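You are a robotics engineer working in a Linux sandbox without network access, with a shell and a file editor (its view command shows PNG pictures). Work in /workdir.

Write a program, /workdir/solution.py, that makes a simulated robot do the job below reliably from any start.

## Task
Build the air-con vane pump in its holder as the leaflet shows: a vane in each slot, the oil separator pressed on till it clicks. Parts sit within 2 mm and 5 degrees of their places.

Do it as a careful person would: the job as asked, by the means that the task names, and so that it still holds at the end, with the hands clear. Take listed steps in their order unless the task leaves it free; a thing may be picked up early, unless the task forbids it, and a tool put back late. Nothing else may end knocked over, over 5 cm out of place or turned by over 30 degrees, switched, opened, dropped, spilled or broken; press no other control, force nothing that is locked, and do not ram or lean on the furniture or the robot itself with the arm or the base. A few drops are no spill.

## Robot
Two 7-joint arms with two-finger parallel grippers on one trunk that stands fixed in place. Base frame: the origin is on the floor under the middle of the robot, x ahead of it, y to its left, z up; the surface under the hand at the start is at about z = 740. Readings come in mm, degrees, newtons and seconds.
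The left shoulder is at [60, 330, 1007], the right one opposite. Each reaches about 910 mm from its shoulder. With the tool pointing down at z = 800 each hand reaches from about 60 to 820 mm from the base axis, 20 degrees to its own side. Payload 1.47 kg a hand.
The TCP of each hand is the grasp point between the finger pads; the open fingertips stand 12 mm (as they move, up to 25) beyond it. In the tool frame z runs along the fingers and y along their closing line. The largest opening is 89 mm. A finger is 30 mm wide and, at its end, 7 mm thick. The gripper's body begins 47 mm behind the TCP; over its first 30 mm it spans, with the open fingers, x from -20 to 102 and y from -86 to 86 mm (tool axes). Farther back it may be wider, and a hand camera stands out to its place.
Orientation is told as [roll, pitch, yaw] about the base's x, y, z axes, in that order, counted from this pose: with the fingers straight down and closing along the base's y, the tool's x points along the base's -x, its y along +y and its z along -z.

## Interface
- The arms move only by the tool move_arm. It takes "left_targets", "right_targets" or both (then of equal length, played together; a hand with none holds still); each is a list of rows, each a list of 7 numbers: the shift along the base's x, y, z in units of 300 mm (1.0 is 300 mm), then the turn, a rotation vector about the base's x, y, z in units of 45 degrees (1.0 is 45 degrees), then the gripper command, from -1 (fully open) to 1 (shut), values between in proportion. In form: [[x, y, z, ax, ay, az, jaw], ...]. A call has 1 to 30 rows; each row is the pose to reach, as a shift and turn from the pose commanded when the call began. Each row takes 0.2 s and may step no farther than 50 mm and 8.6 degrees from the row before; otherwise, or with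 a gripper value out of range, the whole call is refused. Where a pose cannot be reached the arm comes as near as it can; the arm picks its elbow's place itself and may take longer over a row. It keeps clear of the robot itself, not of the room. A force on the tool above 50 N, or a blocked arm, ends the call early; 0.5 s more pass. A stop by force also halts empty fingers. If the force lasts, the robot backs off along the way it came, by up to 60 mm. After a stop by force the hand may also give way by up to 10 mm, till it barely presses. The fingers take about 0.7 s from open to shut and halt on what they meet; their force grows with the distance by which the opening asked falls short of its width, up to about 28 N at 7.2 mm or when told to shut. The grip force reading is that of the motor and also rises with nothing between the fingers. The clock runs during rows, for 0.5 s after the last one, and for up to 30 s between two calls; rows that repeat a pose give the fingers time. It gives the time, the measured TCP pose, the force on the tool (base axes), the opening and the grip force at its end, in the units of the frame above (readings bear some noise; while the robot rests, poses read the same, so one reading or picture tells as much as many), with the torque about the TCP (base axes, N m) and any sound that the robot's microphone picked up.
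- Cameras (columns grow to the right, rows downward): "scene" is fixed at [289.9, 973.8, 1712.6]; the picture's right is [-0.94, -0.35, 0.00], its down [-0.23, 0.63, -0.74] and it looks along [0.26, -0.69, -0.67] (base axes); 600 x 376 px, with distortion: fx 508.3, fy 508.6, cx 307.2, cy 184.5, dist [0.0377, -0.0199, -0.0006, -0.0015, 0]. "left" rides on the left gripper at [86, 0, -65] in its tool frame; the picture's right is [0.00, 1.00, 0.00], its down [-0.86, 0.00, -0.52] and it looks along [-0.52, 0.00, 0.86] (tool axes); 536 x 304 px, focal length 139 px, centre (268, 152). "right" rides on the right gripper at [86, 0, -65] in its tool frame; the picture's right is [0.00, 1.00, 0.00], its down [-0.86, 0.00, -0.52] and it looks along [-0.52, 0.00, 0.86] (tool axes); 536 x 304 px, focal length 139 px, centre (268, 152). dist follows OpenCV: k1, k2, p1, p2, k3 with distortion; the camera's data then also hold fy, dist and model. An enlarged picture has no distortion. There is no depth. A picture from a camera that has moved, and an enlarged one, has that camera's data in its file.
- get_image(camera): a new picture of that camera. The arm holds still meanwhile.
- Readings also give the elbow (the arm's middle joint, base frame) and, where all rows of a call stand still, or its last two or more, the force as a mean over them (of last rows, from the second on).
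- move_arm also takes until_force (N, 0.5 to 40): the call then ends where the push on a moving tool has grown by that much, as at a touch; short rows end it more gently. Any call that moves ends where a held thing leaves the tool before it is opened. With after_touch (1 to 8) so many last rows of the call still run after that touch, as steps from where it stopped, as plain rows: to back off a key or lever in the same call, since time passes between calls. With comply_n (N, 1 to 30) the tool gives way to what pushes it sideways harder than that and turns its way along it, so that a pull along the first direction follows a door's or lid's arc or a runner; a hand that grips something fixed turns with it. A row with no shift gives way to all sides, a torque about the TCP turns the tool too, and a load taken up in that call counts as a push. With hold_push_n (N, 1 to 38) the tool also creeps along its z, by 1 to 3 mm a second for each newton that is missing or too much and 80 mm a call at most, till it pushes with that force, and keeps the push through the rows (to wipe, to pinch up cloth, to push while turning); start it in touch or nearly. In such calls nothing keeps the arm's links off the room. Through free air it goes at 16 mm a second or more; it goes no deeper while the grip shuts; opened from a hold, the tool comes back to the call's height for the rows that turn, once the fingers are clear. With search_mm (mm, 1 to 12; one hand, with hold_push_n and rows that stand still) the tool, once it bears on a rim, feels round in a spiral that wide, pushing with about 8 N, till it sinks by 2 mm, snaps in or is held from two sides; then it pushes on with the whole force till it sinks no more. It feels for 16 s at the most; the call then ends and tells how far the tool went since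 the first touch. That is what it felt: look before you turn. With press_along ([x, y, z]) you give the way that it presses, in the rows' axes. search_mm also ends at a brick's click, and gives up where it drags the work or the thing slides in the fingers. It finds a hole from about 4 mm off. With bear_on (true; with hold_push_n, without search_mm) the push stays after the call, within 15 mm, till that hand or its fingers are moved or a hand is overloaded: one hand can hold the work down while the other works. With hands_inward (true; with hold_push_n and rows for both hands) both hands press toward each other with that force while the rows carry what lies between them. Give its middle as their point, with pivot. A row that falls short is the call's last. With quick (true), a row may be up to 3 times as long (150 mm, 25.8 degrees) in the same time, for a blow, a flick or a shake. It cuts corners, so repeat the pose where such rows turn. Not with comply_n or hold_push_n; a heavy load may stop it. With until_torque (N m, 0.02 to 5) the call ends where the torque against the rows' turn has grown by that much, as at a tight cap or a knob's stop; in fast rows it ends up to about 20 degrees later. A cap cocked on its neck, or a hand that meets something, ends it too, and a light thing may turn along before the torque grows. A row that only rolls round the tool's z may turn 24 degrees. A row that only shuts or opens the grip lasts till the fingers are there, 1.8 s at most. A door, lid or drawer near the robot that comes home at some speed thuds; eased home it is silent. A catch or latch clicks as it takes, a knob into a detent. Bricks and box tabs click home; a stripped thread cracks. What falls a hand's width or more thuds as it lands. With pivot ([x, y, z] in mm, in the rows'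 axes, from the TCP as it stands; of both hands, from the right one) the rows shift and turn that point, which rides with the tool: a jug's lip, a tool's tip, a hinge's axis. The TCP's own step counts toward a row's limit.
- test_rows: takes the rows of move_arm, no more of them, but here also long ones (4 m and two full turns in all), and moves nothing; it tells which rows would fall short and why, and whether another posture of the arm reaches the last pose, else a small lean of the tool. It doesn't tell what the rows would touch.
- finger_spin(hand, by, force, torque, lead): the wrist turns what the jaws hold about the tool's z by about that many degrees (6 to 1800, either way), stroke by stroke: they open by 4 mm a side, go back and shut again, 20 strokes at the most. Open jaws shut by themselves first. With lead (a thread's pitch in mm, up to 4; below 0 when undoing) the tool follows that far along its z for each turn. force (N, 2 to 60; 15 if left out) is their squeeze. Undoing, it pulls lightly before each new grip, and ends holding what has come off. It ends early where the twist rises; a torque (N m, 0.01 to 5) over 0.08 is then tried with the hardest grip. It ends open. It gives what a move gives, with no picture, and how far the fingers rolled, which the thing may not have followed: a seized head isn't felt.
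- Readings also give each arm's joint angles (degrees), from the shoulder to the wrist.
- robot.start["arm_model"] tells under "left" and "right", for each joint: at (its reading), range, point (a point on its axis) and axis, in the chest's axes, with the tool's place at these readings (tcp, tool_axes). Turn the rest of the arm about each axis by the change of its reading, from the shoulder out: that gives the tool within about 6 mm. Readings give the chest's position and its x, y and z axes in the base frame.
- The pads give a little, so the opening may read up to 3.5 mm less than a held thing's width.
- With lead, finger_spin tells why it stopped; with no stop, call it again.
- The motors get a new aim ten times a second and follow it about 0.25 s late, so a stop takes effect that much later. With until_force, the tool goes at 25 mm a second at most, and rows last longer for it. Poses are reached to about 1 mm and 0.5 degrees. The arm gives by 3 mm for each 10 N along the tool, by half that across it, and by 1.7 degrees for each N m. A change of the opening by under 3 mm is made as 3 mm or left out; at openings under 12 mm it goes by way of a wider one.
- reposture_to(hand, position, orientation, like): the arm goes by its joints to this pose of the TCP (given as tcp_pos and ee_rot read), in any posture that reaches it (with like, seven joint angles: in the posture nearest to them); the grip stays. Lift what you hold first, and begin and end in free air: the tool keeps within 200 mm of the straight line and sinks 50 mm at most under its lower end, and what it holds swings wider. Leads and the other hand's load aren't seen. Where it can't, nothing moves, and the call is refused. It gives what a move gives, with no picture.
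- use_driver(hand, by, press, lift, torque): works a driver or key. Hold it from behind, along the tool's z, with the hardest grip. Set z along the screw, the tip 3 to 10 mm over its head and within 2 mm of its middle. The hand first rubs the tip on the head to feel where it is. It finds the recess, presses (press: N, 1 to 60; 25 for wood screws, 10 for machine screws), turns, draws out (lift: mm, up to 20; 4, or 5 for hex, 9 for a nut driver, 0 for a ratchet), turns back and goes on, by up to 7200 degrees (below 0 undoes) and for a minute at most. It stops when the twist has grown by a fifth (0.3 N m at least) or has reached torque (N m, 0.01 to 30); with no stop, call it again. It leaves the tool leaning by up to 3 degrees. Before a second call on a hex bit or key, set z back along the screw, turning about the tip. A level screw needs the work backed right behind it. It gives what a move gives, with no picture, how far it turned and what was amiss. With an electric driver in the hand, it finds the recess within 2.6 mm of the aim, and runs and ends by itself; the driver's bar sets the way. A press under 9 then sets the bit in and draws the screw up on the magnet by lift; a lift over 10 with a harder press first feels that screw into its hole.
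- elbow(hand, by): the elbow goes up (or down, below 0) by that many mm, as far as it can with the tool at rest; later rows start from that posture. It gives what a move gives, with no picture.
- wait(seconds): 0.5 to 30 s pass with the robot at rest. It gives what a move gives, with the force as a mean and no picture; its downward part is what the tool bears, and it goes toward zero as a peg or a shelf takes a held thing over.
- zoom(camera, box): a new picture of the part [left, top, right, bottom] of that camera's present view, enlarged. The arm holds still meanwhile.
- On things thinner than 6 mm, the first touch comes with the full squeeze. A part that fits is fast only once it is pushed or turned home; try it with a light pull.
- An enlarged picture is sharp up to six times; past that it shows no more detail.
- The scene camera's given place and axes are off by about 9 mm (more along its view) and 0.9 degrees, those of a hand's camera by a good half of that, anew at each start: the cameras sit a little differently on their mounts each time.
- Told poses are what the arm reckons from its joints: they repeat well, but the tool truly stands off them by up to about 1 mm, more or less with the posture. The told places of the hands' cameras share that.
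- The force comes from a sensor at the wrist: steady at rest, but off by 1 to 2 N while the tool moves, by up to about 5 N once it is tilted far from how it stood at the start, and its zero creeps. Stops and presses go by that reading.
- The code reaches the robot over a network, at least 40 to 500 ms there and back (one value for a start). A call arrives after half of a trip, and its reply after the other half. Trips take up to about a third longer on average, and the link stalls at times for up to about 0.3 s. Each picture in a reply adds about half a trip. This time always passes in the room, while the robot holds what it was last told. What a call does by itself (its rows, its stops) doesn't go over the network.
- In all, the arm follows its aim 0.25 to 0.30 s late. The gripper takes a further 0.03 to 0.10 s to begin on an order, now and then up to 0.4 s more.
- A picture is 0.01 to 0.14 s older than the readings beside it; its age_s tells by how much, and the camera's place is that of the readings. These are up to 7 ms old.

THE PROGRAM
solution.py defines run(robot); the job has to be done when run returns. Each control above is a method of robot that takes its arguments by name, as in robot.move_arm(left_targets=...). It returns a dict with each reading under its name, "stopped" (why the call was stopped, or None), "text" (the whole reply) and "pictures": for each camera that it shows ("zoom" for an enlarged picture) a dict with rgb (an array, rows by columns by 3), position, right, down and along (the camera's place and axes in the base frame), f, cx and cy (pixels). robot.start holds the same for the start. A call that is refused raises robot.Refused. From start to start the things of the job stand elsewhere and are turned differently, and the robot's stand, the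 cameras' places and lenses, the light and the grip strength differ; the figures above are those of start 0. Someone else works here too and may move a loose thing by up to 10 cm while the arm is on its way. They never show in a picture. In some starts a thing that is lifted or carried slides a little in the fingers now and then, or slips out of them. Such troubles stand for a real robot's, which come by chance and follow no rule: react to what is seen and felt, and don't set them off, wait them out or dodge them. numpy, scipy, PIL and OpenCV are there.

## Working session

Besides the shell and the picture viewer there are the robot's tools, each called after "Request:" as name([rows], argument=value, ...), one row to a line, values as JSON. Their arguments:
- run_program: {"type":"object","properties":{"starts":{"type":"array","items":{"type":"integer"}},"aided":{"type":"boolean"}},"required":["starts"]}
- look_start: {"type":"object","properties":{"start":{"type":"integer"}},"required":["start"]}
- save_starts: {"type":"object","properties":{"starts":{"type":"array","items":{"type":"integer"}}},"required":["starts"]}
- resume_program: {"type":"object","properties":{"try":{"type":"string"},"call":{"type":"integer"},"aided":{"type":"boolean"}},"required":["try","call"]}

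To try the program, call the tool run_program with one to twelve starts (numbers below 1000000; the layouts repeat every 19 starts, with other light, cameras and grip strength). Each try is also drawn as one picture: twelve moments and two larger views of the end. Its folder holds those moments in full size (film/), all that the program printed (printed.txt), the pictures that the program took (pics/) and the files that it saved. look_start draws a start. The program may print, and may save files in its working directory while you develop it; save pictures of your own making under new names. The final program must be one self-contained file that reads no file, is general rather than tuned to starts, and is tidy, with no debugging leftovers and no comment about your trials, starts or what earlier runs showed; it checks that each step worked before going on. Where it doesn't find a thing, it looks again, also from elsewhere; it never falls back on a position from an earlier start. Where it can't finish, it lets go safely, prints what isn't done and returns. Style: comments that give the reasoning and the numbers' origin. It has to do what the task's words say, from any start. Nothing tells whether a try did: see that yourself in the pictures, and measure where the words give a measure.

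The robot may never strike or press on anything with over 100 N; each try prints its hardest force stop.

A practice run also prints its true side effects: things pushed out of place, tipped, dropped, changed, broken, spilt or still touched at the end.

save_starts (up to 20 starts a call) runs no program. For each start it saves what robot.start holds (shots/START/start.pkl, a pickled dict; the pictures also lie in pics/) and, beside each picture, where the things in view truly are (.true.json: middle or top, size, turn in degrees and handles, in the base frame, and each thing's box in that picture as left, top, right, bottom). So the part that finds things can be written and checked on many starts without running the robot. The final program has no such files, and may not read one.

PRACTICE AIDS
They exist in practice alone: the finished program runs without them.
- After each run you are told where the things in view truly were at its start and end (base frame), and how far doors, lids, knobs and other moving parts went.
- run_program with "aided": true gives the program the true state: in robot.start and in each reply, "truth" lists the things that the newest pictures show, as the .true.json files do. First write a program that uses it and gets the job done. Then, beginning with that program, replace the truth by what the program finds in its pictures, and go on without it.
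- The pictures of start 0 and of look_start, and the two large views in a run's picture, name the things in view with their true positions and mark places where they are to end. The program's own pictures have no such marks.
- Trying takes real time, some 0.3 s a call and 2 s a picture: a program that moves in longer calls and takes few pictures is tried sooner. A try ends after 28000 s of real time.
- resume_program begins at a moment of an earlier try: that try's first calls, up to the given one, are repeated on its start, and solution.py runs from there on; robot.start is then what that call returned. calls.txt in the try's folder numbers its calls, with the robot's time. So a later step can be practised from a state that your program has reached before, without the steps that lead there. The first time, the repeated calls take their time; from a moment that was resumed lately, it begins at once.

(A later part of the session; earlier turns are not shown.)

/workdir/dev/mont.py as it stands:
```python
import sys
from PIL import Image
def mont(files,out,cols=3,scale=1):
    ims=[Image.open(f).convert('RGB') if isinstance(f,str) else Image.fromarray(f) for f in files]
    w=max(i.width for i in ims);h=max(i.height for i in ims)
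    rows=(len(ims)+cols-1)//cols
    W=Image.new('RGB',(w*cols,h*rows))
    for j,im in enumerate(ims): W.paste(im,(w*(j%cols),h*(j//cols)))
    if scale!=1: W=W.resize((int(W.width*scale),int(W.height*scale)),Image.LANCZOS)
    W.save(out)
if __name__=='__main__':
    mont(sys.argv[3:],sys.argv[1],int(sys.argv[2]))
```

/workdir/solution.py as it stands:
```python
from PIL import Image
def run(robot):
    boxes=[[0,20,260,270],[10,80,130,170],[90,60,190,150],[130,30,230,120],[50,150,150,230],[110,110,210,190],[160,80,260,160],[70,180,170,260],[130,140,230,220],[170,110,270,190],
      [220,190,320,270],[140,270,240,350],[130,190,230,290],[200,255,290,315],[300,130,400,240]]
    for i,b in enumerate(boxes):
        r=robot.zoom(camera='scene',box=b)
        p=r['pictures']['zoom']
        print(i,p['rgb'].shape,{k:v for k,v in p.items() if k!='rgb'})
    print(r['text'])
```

View /workdir/dev/a.png

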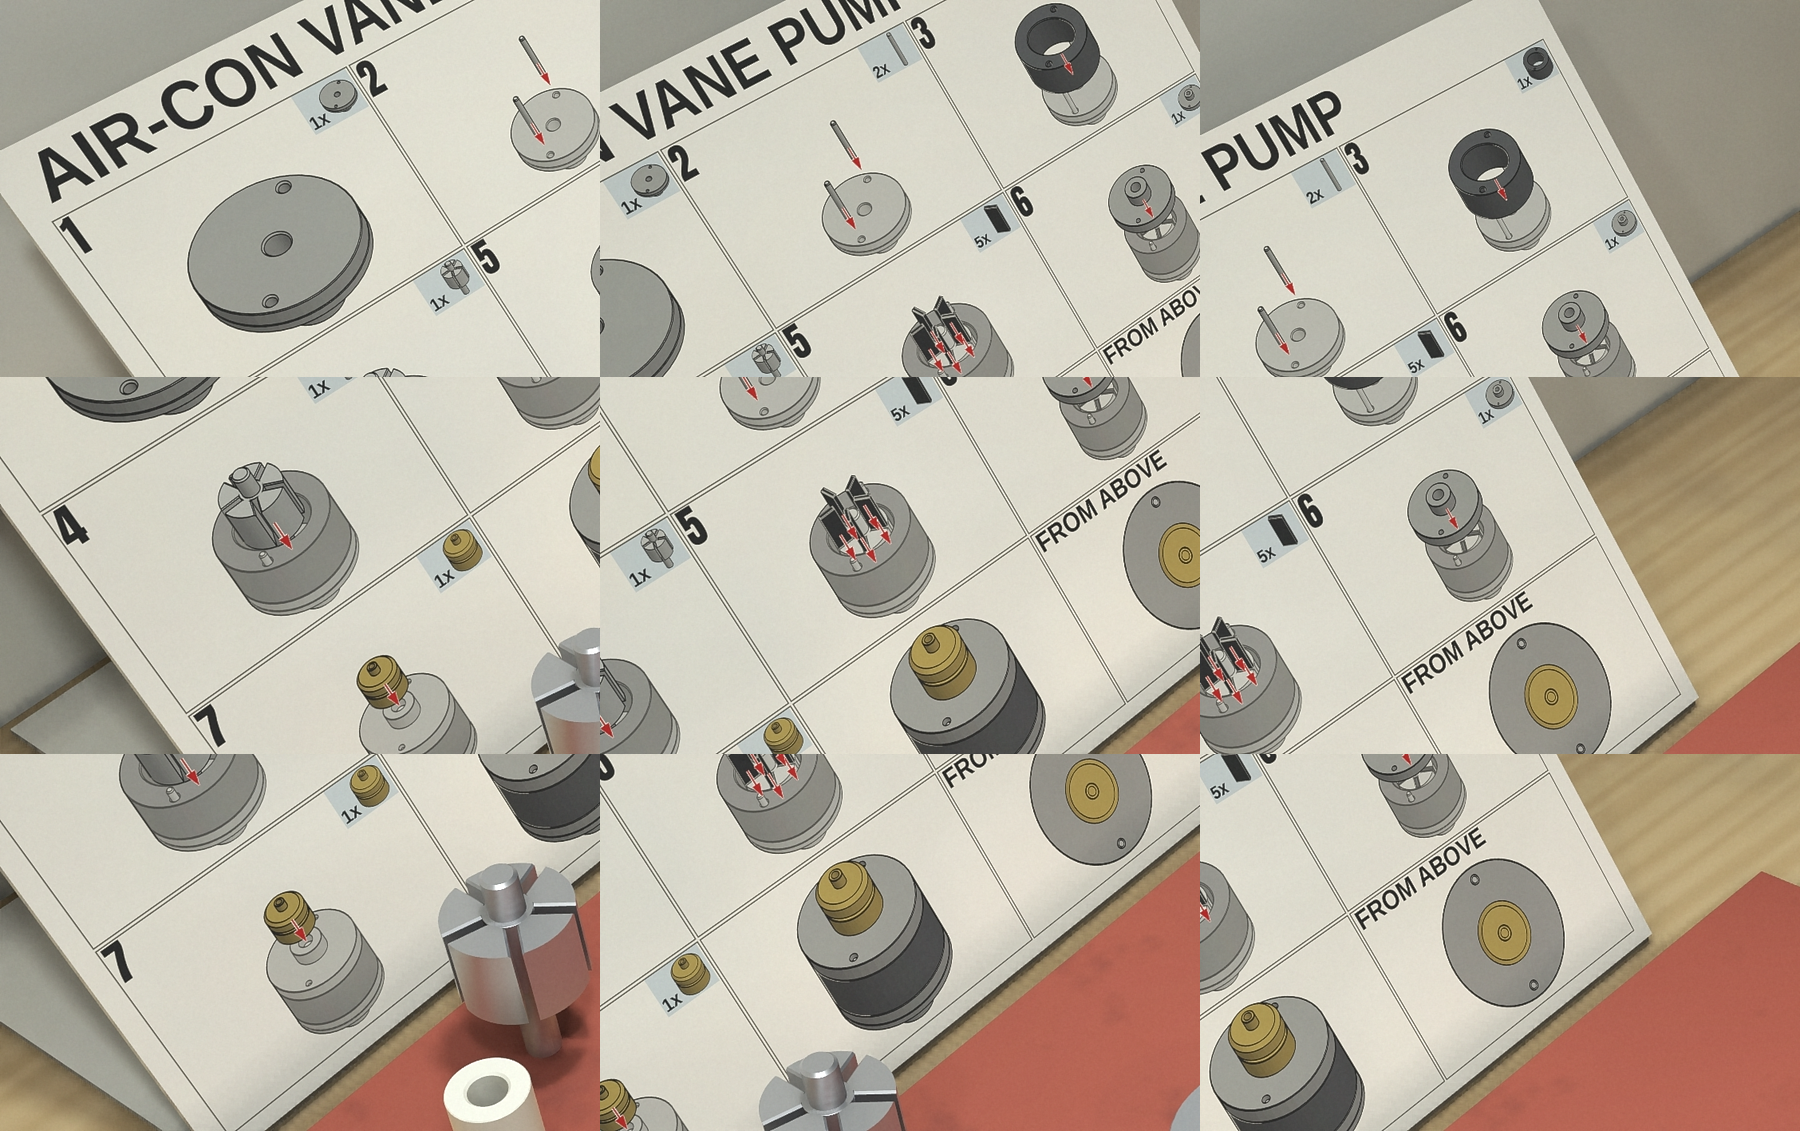

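View /workdir/dev/b.png

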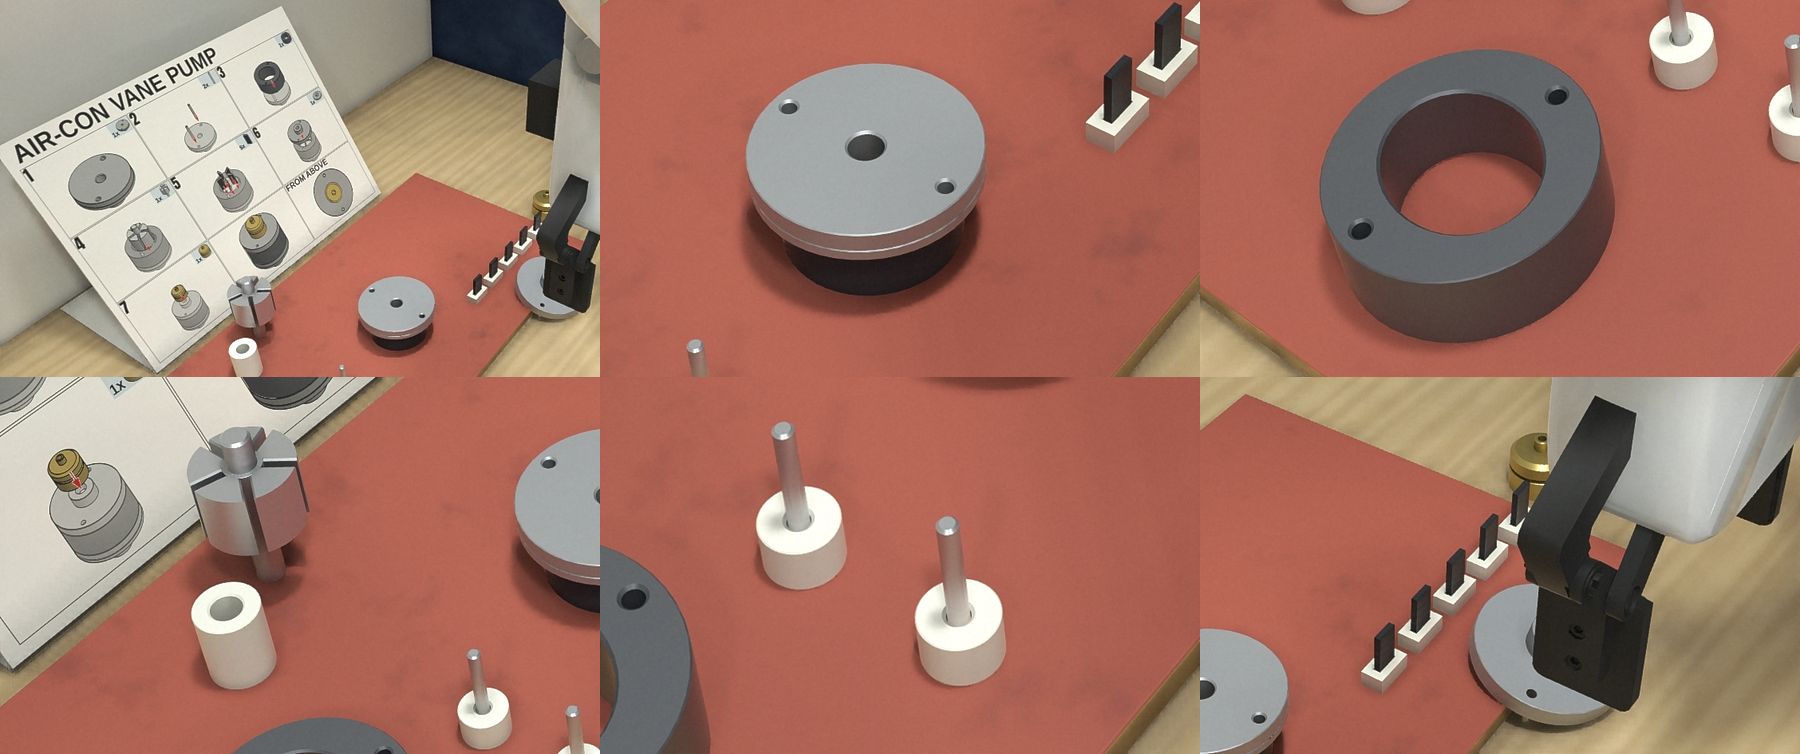

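View /workdir/runs/002_start3/film.png

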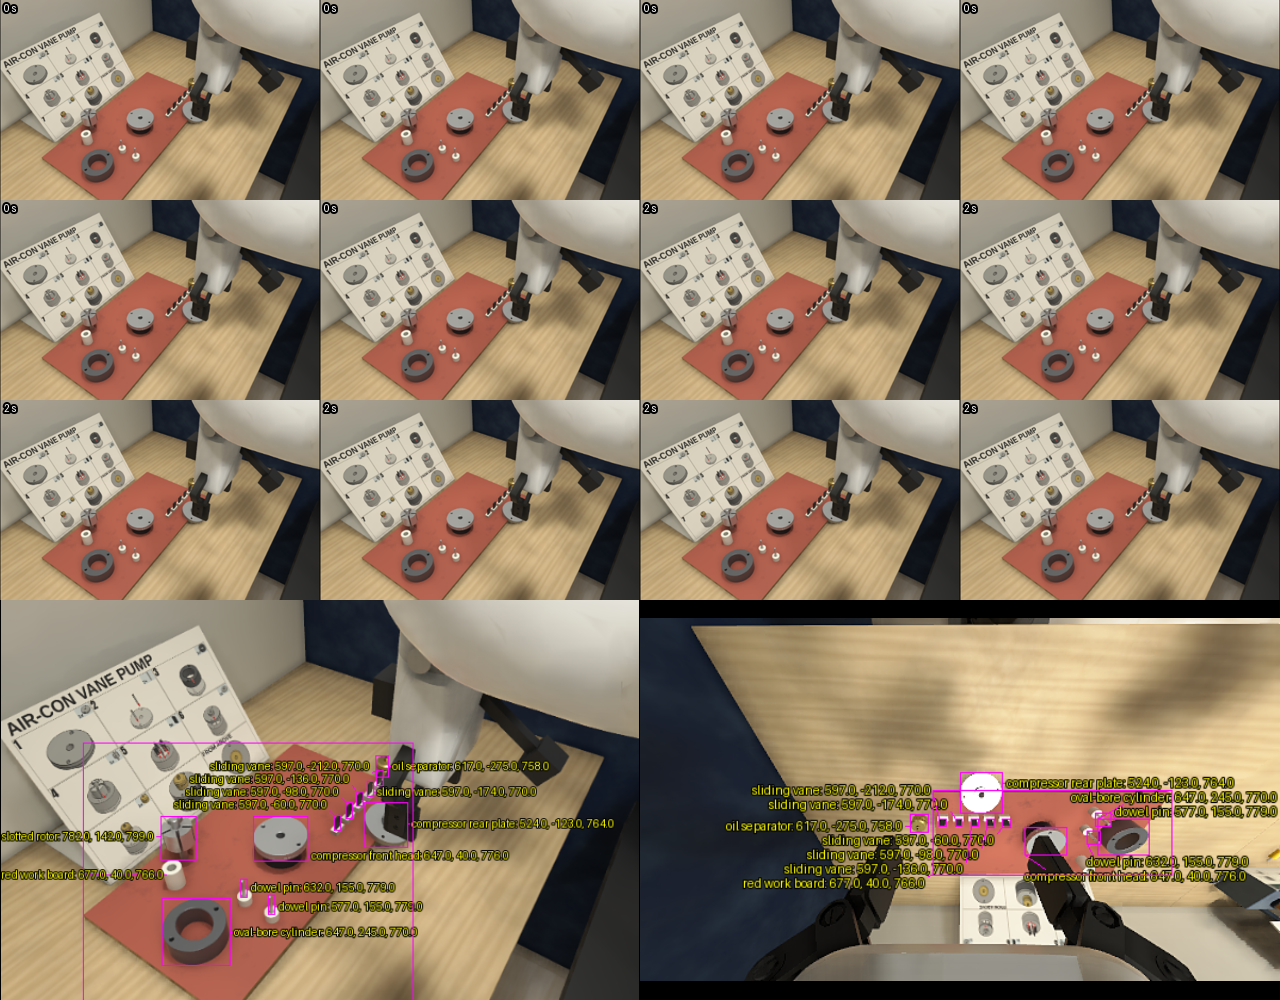

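```bash
cd /workdir; cat runs/002_start3/calls.txt | head -5; ls runs/002_start3/film; tail -25 runs/002_start3/printed.txt | cut -c1-200; cat shots/13/pics/000_left.true.json | python3 -m json.tool --compact | cut -c1-2500; python3 dev/mont.py dev/a.png 3 shots/{1,13,17}/pics/000_{left,right,scene}.png
```

```text
1 0.1 s zoom
2 0.2 s zoom
3 0.3 s zoom
4 0.4 s zoom
5 0.5 s zoom
00_0s.png
01_0s.png
02_0s.png
03_0s.png
04_0s.png
05_0s.png
06_2s.png
07_2s.png
08_2s.png
09_2s.png
10_2s.png
11_2s.png
0 (377, 600, 3) {'position': array([ 223.8,  518.3, 1434.3]), 'right': array([-0.8183, -0.5747,  0.    ]), 'down': array([-0.3844,  0.5474, -0.7434]), 'along': array([ 0.4272, -0.6083, -0.6689]), 'f':
1 (377, 600, 3) {'position': array([ 223.8,  518.3, 1434.3]), 'right': array([-0.8183, -0.5747,  0.    ]), 'down': array([-0.3844,  0.5474, -0.7434]), 'along': array([ 0.4272, -0.6083, -0.6689]), 'f':
2 (377, 600, 3) {'position': array([ 223.8,  518.3, 1434.3]), 'right': array([-0.8183, -0.5747,  0.    ]), 'down': array([-0.3844,  0.5474, -0.7434]), 'along': array([ 0.4272, -0.6083, -0.6689]), 'f':
3 (377, 600, 3) {'position': array([ 223.8,  518.3, 1434.3]), 'right': array([-0.8183, -0.5747,  0.    ]), 'down': array([-0.3844,  0.5474, -0.7434]), 'along': array([ 0.4272, -0.6083, -0.6689]), 'f':
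4 (377, 600, 3) {'position': array([ 223.8,  518.3, 1434.3]), 'right': array([-0.8183, -0.5747,  0.    ]), 'down': array([-0.3844,  0.5474, -0.7434]), 'along': array([ 0.4272, -0.6083, -0.6689]), 'f':
5 (377, 600, 3) {'position': array([ 223.8,  518.3, 1434.3]), 'right': array([-0.8183, -0.5747,  0.    ]), 'down': array([-0.3844,  0.5474, -0.7434]), 'along': array([ 0.4272, -0.6083, -0.6689]), 'f':
6 (377, 600, 3) {'position': array([ 223.8,  518.3, 1434.3]), 'right': array([-0.8183, -0.5747,  0.    ]), 'down': array([-0.3844,  0.5474, -0.7434]), 'along': array([ 0.4272, -0.6083, -0.6689]), 'f':
7 (377, 600, 3) {'position': array([ 223.8,  518.3, 1434.3]), 'right': array([-0.8183, -0.5747,  0.    ]), 'down': array([-0.3844,  0.5474, -0.7434]), 'along': array([ 0.4272, -0.6083, -0.6689]), 'f':
8 (377, 600, 3) {'position': array([ 223.8,  518.3, 1434.3]), 'right': array([-0.8183, -0.5747,  0.    ]), 'down': array([-0.3844,  0.5474, -0.7434]), 'along': array([ 0.4272, -0.6083, -0.6689]), 'f':
9 (377, 600, 3) {'position': array([ 223.8,  518.3, 1434.3]), 'right': array([-0.8183, -0.5747,  0.    ]), 'down': array([-0.3844,  0.5474, -0.7434]), 'along': array([ 0.4272, -0.6083, -0.6689]), 'f':
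10 (377, 600, 3) {'position': array([ 223.8,  518.3, 1434.3]), 'right': array([-0.8183, -0.5747,  0.    ]), 'down': array([-0.3844,  0.5474, -0.7434]), 'along': array([ 0.4272, -0.6083, -0.6689]), 'f'
11 (377, 600, 3) {'position': array([ 223.8,  518.3, 1434.3]), 'right': array([-0.8183, -0.5747,  0.    ]), 'down': array([-0.3844,  0.5474, -0.7434]), 'along': array([ 0.4272, -0.6083, -0.6689]), 'f'
12 (377, 600, 3) {'position': array([ 223.8,  518.3, 1434.3]), 'right': array([-0.8183, -0.5747,  0.    ]), 'down': array([-0.3844,  0.5474, -0.7434]), 'along': array([ 0.4272, -0.6083, -0.6689]), 'f'
13 (377, 600, 3) {'position': array([ 223.8,  518.3, 1434.3]), 'right': array([-0.8183, -0.5747,  0.    ]), 'down': array([-0.3844,  0.5474, -0.7434]), 'along': array([ 0.4272, -0.6083, -0.6689]), 'f'
14 (377, 600, 3) {'position': array([ 223.8,  518.3, 1434.3]), 'right': array([-0.8183, -0.5747,  0.    ]), 'down': array([-0.3844,  0.5474, -0.7434]), 'along': array([ 0.4272, -0.6083, -0.6689]), 'f'
3.43 times; it has an f, cx and cy of its own
{"time_s":0.0,"things":[{"name":"dowel pin","centre":[527.0,205.0,779.0],"size":[6.0,6.0,54.0],"yaw":-90.0,"tilt":0,"foot_top_z":[752.0,806.0]},{"name":"dowel pin","centre":[582.0,205.0,779.0],"size":[6.0,6.0,54.0],"yaw":-90.0,"tilt":0,"foot_top_z":[752.0,806.0]},{"name":"oval-bore cylinder","centre":[459.0,308.0,767.0],"size":[92.0,92.0,36.0],"yaw":160.0,"tilt":12,"foot_top_z":[737.0,796.0],"box":[283,107,318,141]},{"name":"slotted rotor","centre":[687.0,137.0,799.0],"size":[50.0,50.0,94.0],"yaw":75.0,"tilt":0,"foot_top_z":[752.0,846.0],"box":[236,179,252,202]},{"name":"sliding vane","centre":[547.0,-10.0,770.0],"size":[15.0,4.0,36.0],"yaw":-90.0,"tilt":0,"foot_top_z":[752.0,787.0]},{"name":"sliding vane","centre":[547.0,-48.0,770.0],"size":[15.0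,4.0,36.0],"yaw":-90.0,"tilt":0,"foot_top_z":[752.0,787.0],"box":[178,150,187,155]},{"name":"sliding vane","centre":[547.0,-86.0,770.0],"size":[15.0,4.0,36.0],"yaw":-90.0,"tilt":0,"foot_top_z":[752.0,787.0],"box":[165,150,175,155]},{"name":"sliding vane","centre":[547.0,-124.0,770.0],"size":[15.0,4.0,36.0],"yaw":-90.0,"tilt":0,"foot_top_z":[752.0,787.0],"box":[153,150,163,155]},{"name":"sliding vane","centre":[547.0,-162.0,770.0],"size":[15.0,4.0,36.0],"yaw":-90.0,"tilt":0,"foot_top_z":[752.0,787.0],"box":[140,150,151,155]},{"name":"compressor rear plate","centre":[633.0,-141.0,765.0],"size":[92.0,92.0,26.0],"yaw":-97.0,"tilt":0,"foot_top_z":[752.0,778.0],"box":[151,159,181,182]},{"name":"oil separator","centre":[400.0,-103.0,758.0],"size":[40.0,40.0,36.0],"yaw":-58.0,"tilt":148,"foot_top_z":[728.0,787.0],"box":[134,92,157,111]},{"name":"compressor front head","centre":[597.0,90.0,776.0],"size":[92.0,92.0,44.0],"yaw":-90.0,"tilt":0,"foot_top_z":[754.0,798.0],"box":[213,155,243,180]},{"name":"red work board","centre":[627.0,90.0,766.0],"size":[550.0,300.0,52.0],"yaw":-90.0,"tilt":0,"foot_top_z":[740.0,792.0],"box":[134,127,316,197]}]}
```

View /workdir/dev/a.png

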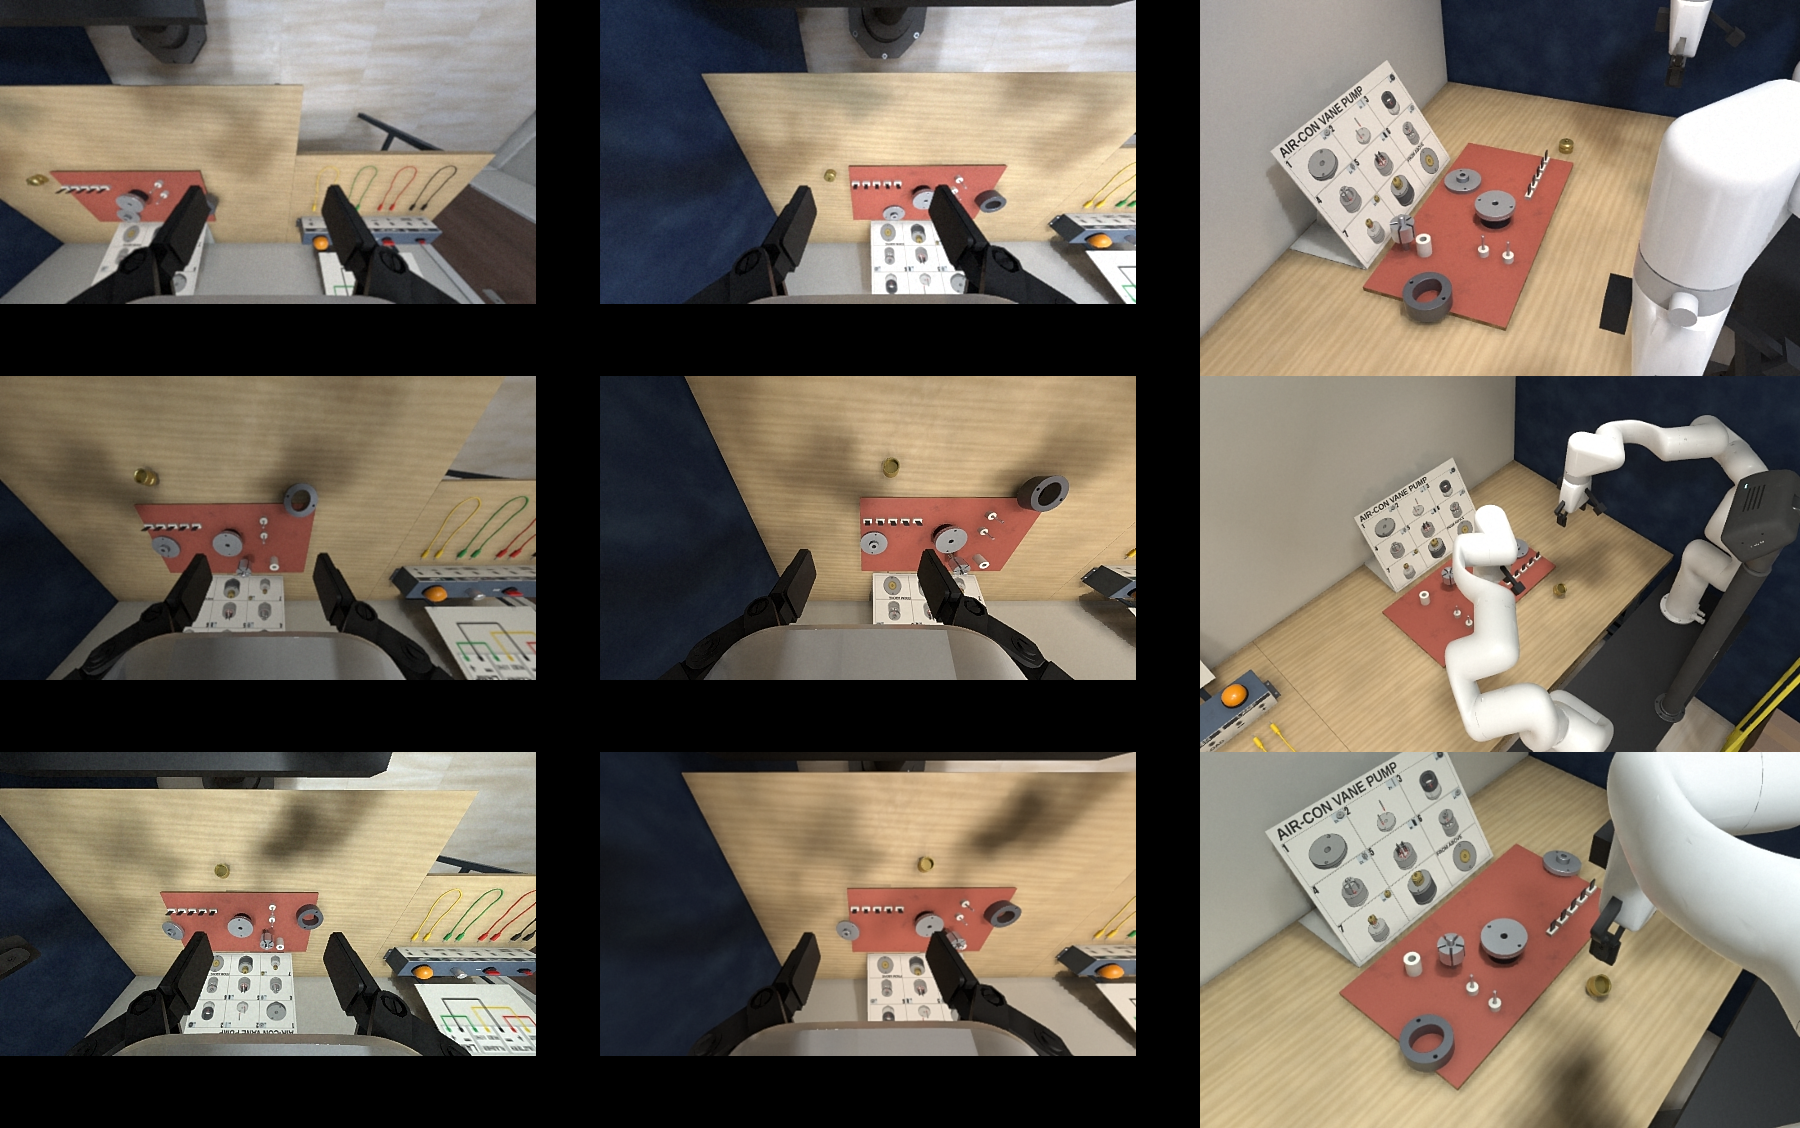

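```bash
cd /workdir; python3 -c "
import pickle,numpy as np
from scipy.spatial.transform import Rotation as Ro
np.set_printoptions(precision=1,suppress=True,linewidth=200)
R0=np.diag([-1.,1,-1])
for i in range(19):
    s=pickle.load(open(f'shots/{i}/start.pkl','rb'))
    o=''
    for h in ['left','right']:
        R=Ro.from_euler('xyz',s[h+'_ee_rot'],degrees=True).as_matrix()@R0
        c=s['pictures'][h]
        p=R.T@(c['position']-s[h+'_tcp_pos'])
        C=R.T@np.c_[c['right'],c['down'],c['along']]
        o+=f\"{p} pitch {np.degrees(np.arctan2(-C[0,2],C[2,2])):.1f} roll {np.degrees(C[1,1]):.1f} yaw {np.degrees(C[1,2]):.1f} f {c['f']} {c['cx']} {c['cy']} {c['rgb'].shape[:2]} {c.get('dist','')} q7 {s[h+'_joint angles'][6]}| \"
    print(i,o,s['chest position'],s['pictures']['scene']['f'])
"
```

```text
0 [ 86.6   1.4 -64.8] pitch 31.2 roll -0.0 yaw -0.0 f 138.8 268.0 152.0 (304, 536)  q7 -155.2| [ 86.2   0.3 -64.3] pitch 31.1 roll -0.1 yaw -0.1 f 138.8 268.0 152.0 (304, 536)  q7 -141.0|  [-0.0, -0.1, 1007.0] 508.3
1 [ 86.1  -1.4 -64.9] pitch 31.2 roll 0.0 yaw 0.1 f 138.8 268.0 152.0 (304, 536)  q7 138.2| [ 86.5  -0.2 -64.1] pitch 31.2 roll -0.0 yaw 0.1 f 138.8 268.0 152.0 (304, 536)  q7 -140.0|  [-0.0, 0.1, 1006.9] 508.3
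2 [ 85.6  -0.6 -64.8] pitch 31.1 roll 0.1 yaw -0.0 f 138.8 268.0 152.0 (304, 536)  q7 -142.8| [ 86.4  -0.3 -64.7] pitch 31.1 roll 0.1 yaw 0.1 f 138.8 268.0 152.0 (304, 536)  q7 -138.8|  [0.0, -0.2, 1006.9] 508.3
3 [ 86.9   1.3 -65. ] pitch 31.2 roll -0.0 yaw -0.1 f 138.8 268.0 152.0 (304, 536)  q7 -139.0| [ 86.5   0.4 -64.2] pitch 31.1 roll -0.0 yaw -0.1 f 138.8 268.0 152.0 (304, 536)  q7 -140.3|  [-0.1, 0.0, 1007.0] 495.3
4 [ 86.7  -0.8 -65. ] pitch 31.1 roll -0.0 yaw -0.0 f 138.8 268.0 152.0 (304, 536)  q7 -139.0| [ 86.6  -0.1 -64. ] pitch 31.1 roll 0.0 yaw 0.0 f 138.8 268.0 152.0 (304, 536)  q7 -138.9|  [0.1, 0.1, 1006.8] 508.3
5 [ 87.   -0.5 -64.9] pitch 31.1 roll 0.1 yaw 0.1 f 138.8 268.0 152.0 (304, 536)  q7 -138.7| [ 86.5  -0.  -64.5] pitch 31.1 roll 0.1 yaw -0.0 f 138.8 268.0 152.0 (304, 536)  q7 -139.6|  [-0.0, -0.1, 1007.0] 508.3
6 [ 86.1  -0.9 -65. ] pitch 31.1 roll -0.0 yaw -0.0 f 138.8 268.0 152.0 (304, 536)  q7 -161.9| [ 86.2  -0.1 -64.4] pitch 31.0 roll -0.0 yaw -0.0 f 138.8 268.0 152.0 (304, 536)  q7 -140.1|  [-0.1, 0.0, 1006.9] 483.6
7 [ 85.8   1.1 -65. ] pitch 31.1 roll 0.0 yaw 0.0 f 138.8 268.0 152.0 (304, 536)  q7 -146.9| [ 86.    0.  -64.1] pitch 31.2 roll 0.0 yaw 0.1 f 138.8 268.0 152.0 (304, 536)  q7 -139.1|  [0.1, 0.2, 1007.1] 508.3
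8 [ 86.7   0.9 -64.7] pitch 31.2 roll -0.0 yaw 0.1 f 138.8 268.0 152.0 (304, 536)  q7 -141.5| [ 86.5   0.5 -64.4] pitch 31.2 roll -0.0 yaw 0.0 f 138.8 268.0 152.0 (304, 536)  q7 -140.4|  [0.0, 0.0, 1007.1] 433.4
9 [ 86.6  -0.9 -64.6] pitch 31.1 roll 0.0 yaw 0.0 f 138.8 268.0 152.0 (304, 536)  q7 -152.4| [ 86.4  -0.3 -64.4] pitch 31.1 roll -0.0 yaw 0.0 f 138.8 268.0 152.0 (304, 536)  q7 -142.1|  [-0.1, 0.1, 1006.9] 467.1
10 [ 85.5   0.6 -65. ] pitch 31.1 roll -0.2 yaw 0.0 f 138.8 268.0 152.0 (304, 536)  q7 -155.4| [ 86.6  -0.1 -64.4] pitch 31.1 roll -0.1 yaw 0.0 f 138.8 268.0 152.0 (304, 536)  q7 -139.8|  [-0.1, -0.1, 1007.1] 473.0
11 [ 86.2  -1.2 -64.8] pitch 31.1 roll 0.0 yaw -0.0 f 138.8 268.0 152.0 (304, 536)  q7 -152.1| [ 86.5  -0.3 -64.4] pitch 31.1 roll 0.0 yaw 0.0 f 138.8 268.0 152.0 (304, 536)  q7 -139.2|  [-0.1, 0.1, 1007.2] 430.6
12 [ 87.3   0.6 -65. ] pitch 31.2 roll 0.1 yaw -0.0 f 138.8 268.0 152.0 (304, 536)  q7 -138.5| [ 86.7   0.2 -64.3] pitch 31.2 roll 0.1 yaw -0.0 f 138.8 268.0 152.0 (304, 536)  q7 -139.4|  [-0.1, 0.1, 1007.0] 508.3
13 [ 85.8   0.8 -64.5] pitch 31.1 roll -0.1 yaw 0.0 f 138.8 268.0 152.0 (304, 536)  q7 -136.0| [ 86.3   0.  -64.4] pitch 31.1 roll -0.0 yaw 0.1 f 138.8 268.0 152.0 (304, 536)  q7 -140.7|  [-0.2, -0.1, 1007.1] 508.3
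14 [ 85.9  -1.1 -64.7] pitch 31.2 roll -0.0 yaw 0.1 f 138.8 268.0 152.0 (304, 536)  q7 -151.1| [ 86.3   0.  -64.2] pitch 31.2 roll -0.1 yaw 0.0 f 138.8 268.0 152.0 (304, 536)  q7 -137.6|  [-0.1, -0.1, 1006.9] 508.3
15 [ 85.9   1.4 -64.8] pitch 31.2 roll 0.0 yaw 0.0 f 138.8 268.0 152.0 (304, 536)  q7 -142.3| [ 86.   0. -64.] pitch 31.2 roll 0.0 yaw 0.1 f 138.8 268.0 152.0 (304, 536)  q7 162.7|  [-0.0, -0.1, 1007.2] 451.7
16 [ 87.1   0.  -64.8] pitch 31.1 roll -0.0 yaw 0.0 f 138.8 268.0 152.0 (304, 536)  q7 -134.0| [ 86.7  -0.2 -64.2] pitch 31.1 roll 0.1 yaw 0.1 f 138.8 268.0 152.0 (304, 536)  q7 -139.8|  [-0.1, -0.1, 1007.1] 508.3
17 [ 86.7   1.  -65. ] pitch 31.1 roll -0.1 yaw 0.0 f 138.8 268.0 152.0 (304, 536)  q7 -137.7| [ 86.3   0.2 -64.6] pitch 31.1 roll -0.1 yaw 0.1 f 138.8 268.0 152.0 (304, 536)  q7 -140.2|  [-0.2, 0.0, 1006.9] 495.5
18 [ 86.7  -0.9 -65.1] pitch 31.1 roll -0.1 yaw 0.0 f 138.8 268.0 152.0 (304, 536)  q7 -140.6| [ 86.6  -0.3 -64.2] pitch 31.2 roll -0.1 yaw 0.1 f 138.8 268.0 152.0 (304, 536)  q7 -138.0|  [0.2, 0.1, 1007.1] 418.7
```

```bash
cd /workdir; cat > dev/base0.py <<'EOF'
import numpy as np, cv2, pickle, time
from scipy.spatial.transform import Rotation as Ro
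np.set_printoptions(precision=2,suppress=True,linewidth=200)
R0=np.diag([-1.,1,-1])
def rot(v): return Ro.from_rotvec(np.radians(v)).as_matrix()
def rvec(R): return np.degrees(Ro.from_matrix(R).as_rotvec())
def down(yaw=0,pitch=0,roll=0): return Ro.from_euler('xyz',[roll,pitch,yaw],degrees=True).as_matrix()@R0
class Arm:
    def __init__(s,robot,side):
        s.r=robot;s.side=side;s.read(robot.start);s.cp=s.p.copy();s.cR=s.R.copy();s.jaw=-1;s.log=[]
    def read(s,o):
        s.o=o;h=s.side
        s.p=np.array(o[h+'_tcp_pos']);s.R=Ro.from_euler('xyz',o[h+'_ee_rot'],degrees=True).as_matrix()@R0
        s.F=np.array(o[h+'_force']);s.gap=o[h+'_finger_gap'];s.q=np.array(o[h+'_joint angles'])
    def go(s,p=None,R=None,jaw=None,step=30,astep=7,hold=0,**kw):
        p=s.cp if p is None else np.array(p,float);R=s.cR if R is None else R
        if jaw is not None: s.jaw=jaw
        d=p-s.cp;w=rvec(R@s.cR.T)
        n=max(1,int(np.ceil(max(np.linalg.norm(d)/step,np.linalg.norm(w)/astep))))
        rows=[[*(d*k/n/300),*(w*k/n/45),s.jaw] for k in range(1,n+1)]
        rows+=[rows[-1]]*hold
        o=s.r.move_arm(**{s.side+'_targets':[[float(x) for x in r] for r in rows]},**kw)
        s.read(o);s.cp=p;s.cR=R
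        if o['stopped']: s.cp=s.p.copy();s.cR=s.R.copy()
        return o
    def rep(s,tag=''):
        print(tag,'t',s.o['time'],'p',s.p,'err',s.p-s.cp,rvec(s.R@s.cR.T),'F',s.F,'gap',s.gap,'q',s.q,s.o['stopped'],list(s.o.get('pictures',{})))
    def zoom(s,P,z=6,tag=''):
        C=s.R@np.array([[0,-.856,-.517],[1,0,0],[0,-.517,.856]]);c=s.p+s.R@[86.3,0,-64.6]
        x=C.T@(np.array(P)-c);u=268+138.8*x[0]/x[2];v=152+138.8*x[1]/x[2]
        w,h=268/z,152/z
        u=np.clip(u,w,536-w);v=np.clip(v,h,304-h)
        o=s.r.zoom(camera=s.side,box=[float(u-w),float(v-h),float(u+w),float(v+h)])
        s.read(o)
        pic=o['pictures']['zoom'];s.log.append(dict(tag=tag,side=s.side,p=s.p,R=s.R,gap=s.gap,q=s.q,pic=pic,truth=o.get('truth')))
        CC=np.c_[pic['right'],pic['down'],pic['along']]
        print('  zoom',tag,pic['rgb'].shape,pic['f'],pic['cx'],pic['cy'],'mount',s.R.T@(pic['position']-s.p),rvec(s.R.T@CC@(s.R.T@C).T))
        return pic
def truth(robot,name):
    return [t for t in robot.start['truth'] if name in t['name']]
EOF
cat > dev/e1.py <<'EOF'
def run(robot):
    L=Arm(robot,'left');Rr=Arm(robot,'right')
    print(type(robot.start['truth']), str(robot.start['truth'])[:300])
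    o=L.go([400,330,1000],down(30));L.rep('a');print(o['text'])
    o=Rr.go([420,-280,950],down(-30));Rr.rep('a')
    # fingertip extension
    Rr.go([380,-250,800]);Rr.rep()
    for gap in [88.8,70,55,40,28,14,6,0]:
        Rr.go([380,-250,775],jaw=1-2*gap/88.8,hold=4);Rr.rep('gap')
        o=Rr.go([380,-250,745],step=2,until_force=3);Rr.rep('touch')
        if gap==70: print(o['text'])
        o=robot.wait(seconds=0.5);Rr.read(o);Rr.rep('   wait')
        Rr.go([380,-250,775]);Rr.rep('   up')
    print(robot.test_rows(right_targets=[[1.5,0,0,0,0,0,1],[2,0,0,0,0,0,1]])['text'])
    # gripper seen by the other hand
    Rr.go([420,-60,900],down(0),jaw=-1)
    L.go([420,230,930],down(-10))
    L.go([420,230,900],rot([-50,0,0])@down(0));L.rep('L')
    L.go([420,230,900],rot([-80,0,0])@down(0));L.rep('L')
    for yaw in [0,-45,-90]:
        Rr.go([420,-60,900],down(yaw),jaw=-1,hold=2);Rr.rep()
        L.zoom(Rr.p+[0,0,60],2.0,'grip%d'%yaw)
    L.zoom(Rr.p+[0,0,0],5,'grip')
    Rr.go(jaw=0.9,hold=5)
    L.zoom(Rr.p+[0,0,0],5,'grip')
    Rr.zoom(Rr.p+[0,0,-10],3,'own')
    Rr.go([420,-60,900],down(0),hold=2)
    L.zoom(Rr.p+[0,0,0],5,'grip')
    Rr.go(jaw=-1,hold=5)
    Rr.zoom(Rr.p+[0,0,-10],2,'own')
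    pickle.dump(L.log+Rr.log,open('log.pkl','wb'))
EOF
cat dev/base0.py dev/e1.py > solution.py
```

```text
(no output)
```

Request:
run_program(starts=[8], aided=true)

```text
start 8: the program crashed; ended at 71 s after 42 calls; force stops 0; side effects: none; picture: runs/003_start8/film.png
truly, at the start (base frame, mm): dowel pin middle [577.0, 55.0, 779.0], turned -90.0 degrees; dowel pin middle [632.0, 55.0, 779.0], turned -90.0 degrees; oval-bore cylinder middle [636.0, 175.0, 770.0], turned 45.0 degrees; slotted rotor middle [538.0, -10.0, 799.0], turned -175.0 degrees; sliding vane middle [597.0, -160.0, 770.0], turned -90.0 degrees; sliding vane middle [597.0, -198.0, 770.0], turned -90.0 degrees; sliding vane middle [597.0, -236.0, 770.0], turned -90.0 degrees; sliding vane middle [597.0, -274.0, 770.0], turned -90.0 degrees; sliding vane middle [597.0, -312.0, 770.0], turned -90.0 degrees; compressor rear plate middle [722.0, -185.0, 765.0], turned -90.0 degrees; oil separator middle [699.0, -311.0, 770.0], turned -61.0 degrees; compressor front head middle [647.0, -60.0, 776.0], turned -90.0 degrees
truly, at the end (base frame, mm): dowel pin middle [577.0, 55.0, 779.0], turned -90.0 degrees; dowel pin middle [632.0, 55.0, 779.0], turned -90.0 degrees; oval-bore cylinder middle [636.0, 175.0, 770.0], turned 45.0 degrees; slotted rotor middle [538.0, -10.0, 799.0], turned -175.0 degrees; sliding vane middle [597.0, -160.0, 770.0], turned -90.0 degrees; sliding vane middle [597.0, -198.0, 770.0], turned -90.0 degrees; sliding vane middle [597.0, -236.0, 770.0], turned -90.0 degrees; sliding vane middle [597.0, -274.0, 770.0], turned -90.0 degrees; sliding vane middle [597.0, -312.0, 770.0], turned -90.0 degrees; compressor rear plate middle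 [722.0, -185.0, 765.0], turned -90.0 degrees; oil separator middle [699.0, -311.0, 770.0], turned -61.0 degrees; compressor front head middle [647.0, -60.0, 776.0], turned -90.0 degrees; red work board middle [677.0, -60.0, 766.0], turned -90.0 degrees
hanged by as much as was asked; the commanded pose now lies on the row's line, as far along as the tool got []
   wait t 51.8 p [ 380.1 -250.4  764.7] err [0. 0. 0.] [0. 0. 0.] F [-0.3  0.1  0.7] gap 6.4 q [  83.9    0.4  -69.8  157.8    0.6   22.  -136.5] None []
   up t 53.0 p [ 380.4 -249.6  775.4] err [0.4 0.4 0.4] [ 0.04 -0.14  0.  ] F [ 0.3 -0.2  0.4] gap 6.4 q [  84.    -6.4  -72.7  157.4  -14.9   25.1 -125.2] None []
gap t 54.9 p [ 380.2 -249.4  775.4] err [0.2 0.6 0.4] [ 0.04 -0.14  0.  ] F [-0.1 -0.3  0.1] gap 0.0 q [  83.9   -6.4  -72.6  157.4  -14.9   25.2 -125.2] None []
touch t 57.2 p [ 379.7 -249.6  764.4] err [0. 0. 0.] [0. 0. 0.] F [ 0.  -0.4  0.1] gap 0.0 q [  92.8    1.3  -78.   157.8    3.    22.  -138.1] stopped in row 7 (right hand): the force on the tool changed by as much as was asked; the commanded pose now lies on the row's line, as far along as the tool got []
   wait t 58.4 p [ 379.7 -249.4  764.4] err [0.  0.2 0. ] [ 0.09 -0.05  0.  ] F [-0.5 -0.1  0.9] gap 0.0 q [  92.8    1.2  -78.   157.8    2.9   21.9 -138.1] None []
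   up t 59.3 p [ 379.9 -250.7  774.9] err [-0.1 -0.7 -0.1] [ 0.04 -0.14 -0.4 ] F [-0.4 -0.4  0. ] gap 0.0 q [  85.4   -6.9  -74.5  157.4  -16.3   25.2 -123.9] None []
right hand would fall short: row 1, 2 (row 1: the arm is stretched; short by 51.0 mm and 0.0 degrees; no clear posture reaches the last pose from here)
L t 67.0 p [419.7 229.4 899.5] err [-0.3 -0.6 -0.5] [-0.2 -0.1 -0.5] F [ 0.4 -0.5  0. ] gap 88.8 q [  76.3  -57.3  -85.   147.9   -9.9   44.1 -175.7] None []
L t 68.7 p [419.5 228.9 899.3] err [-0.5 -1.1 -0.7] [-0.1 -0.3 -0.3] F [ 1.6 -0.8  0. ] gap 88.8 q [  73.8  -96.1 -101.7  143.2  -23.9   52.6 -175.3] None []
 t 70.9 p [419.8 -60.  899.5] err [-0.2  0.  -0.5] [-0.1 -0.1 -0.1] F [-0.4  0.2  0.1] gap 88.8 q [  99.9    2.3  -63.4  127.5    2.5   51.5 -144.8] None []
Traceback (most recent call last):
  File "solution.py", line 62, in run
    L.zoom(Rr.p+[0,0,60],2.0,'grip%d'%yaw)
    ~~~~~~^^^^^^^^^^^^^^^^^^^^^^^^^^^^^^^^
  File "solution.py", line 34, in zoom
    s.read(o)
    ~~~~~~^^^
  File "solution.py", line 13, in read
    s.p=np.array(o[h+'_tcp_pos']);s.R=Ro.from_euler('xyz',o[h+'_ee_rot'],degrees=True).as_matrix()@R0
                 ~^^^^^^^^^^^^^^
KeyError: 'left_tcp_pos'
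```

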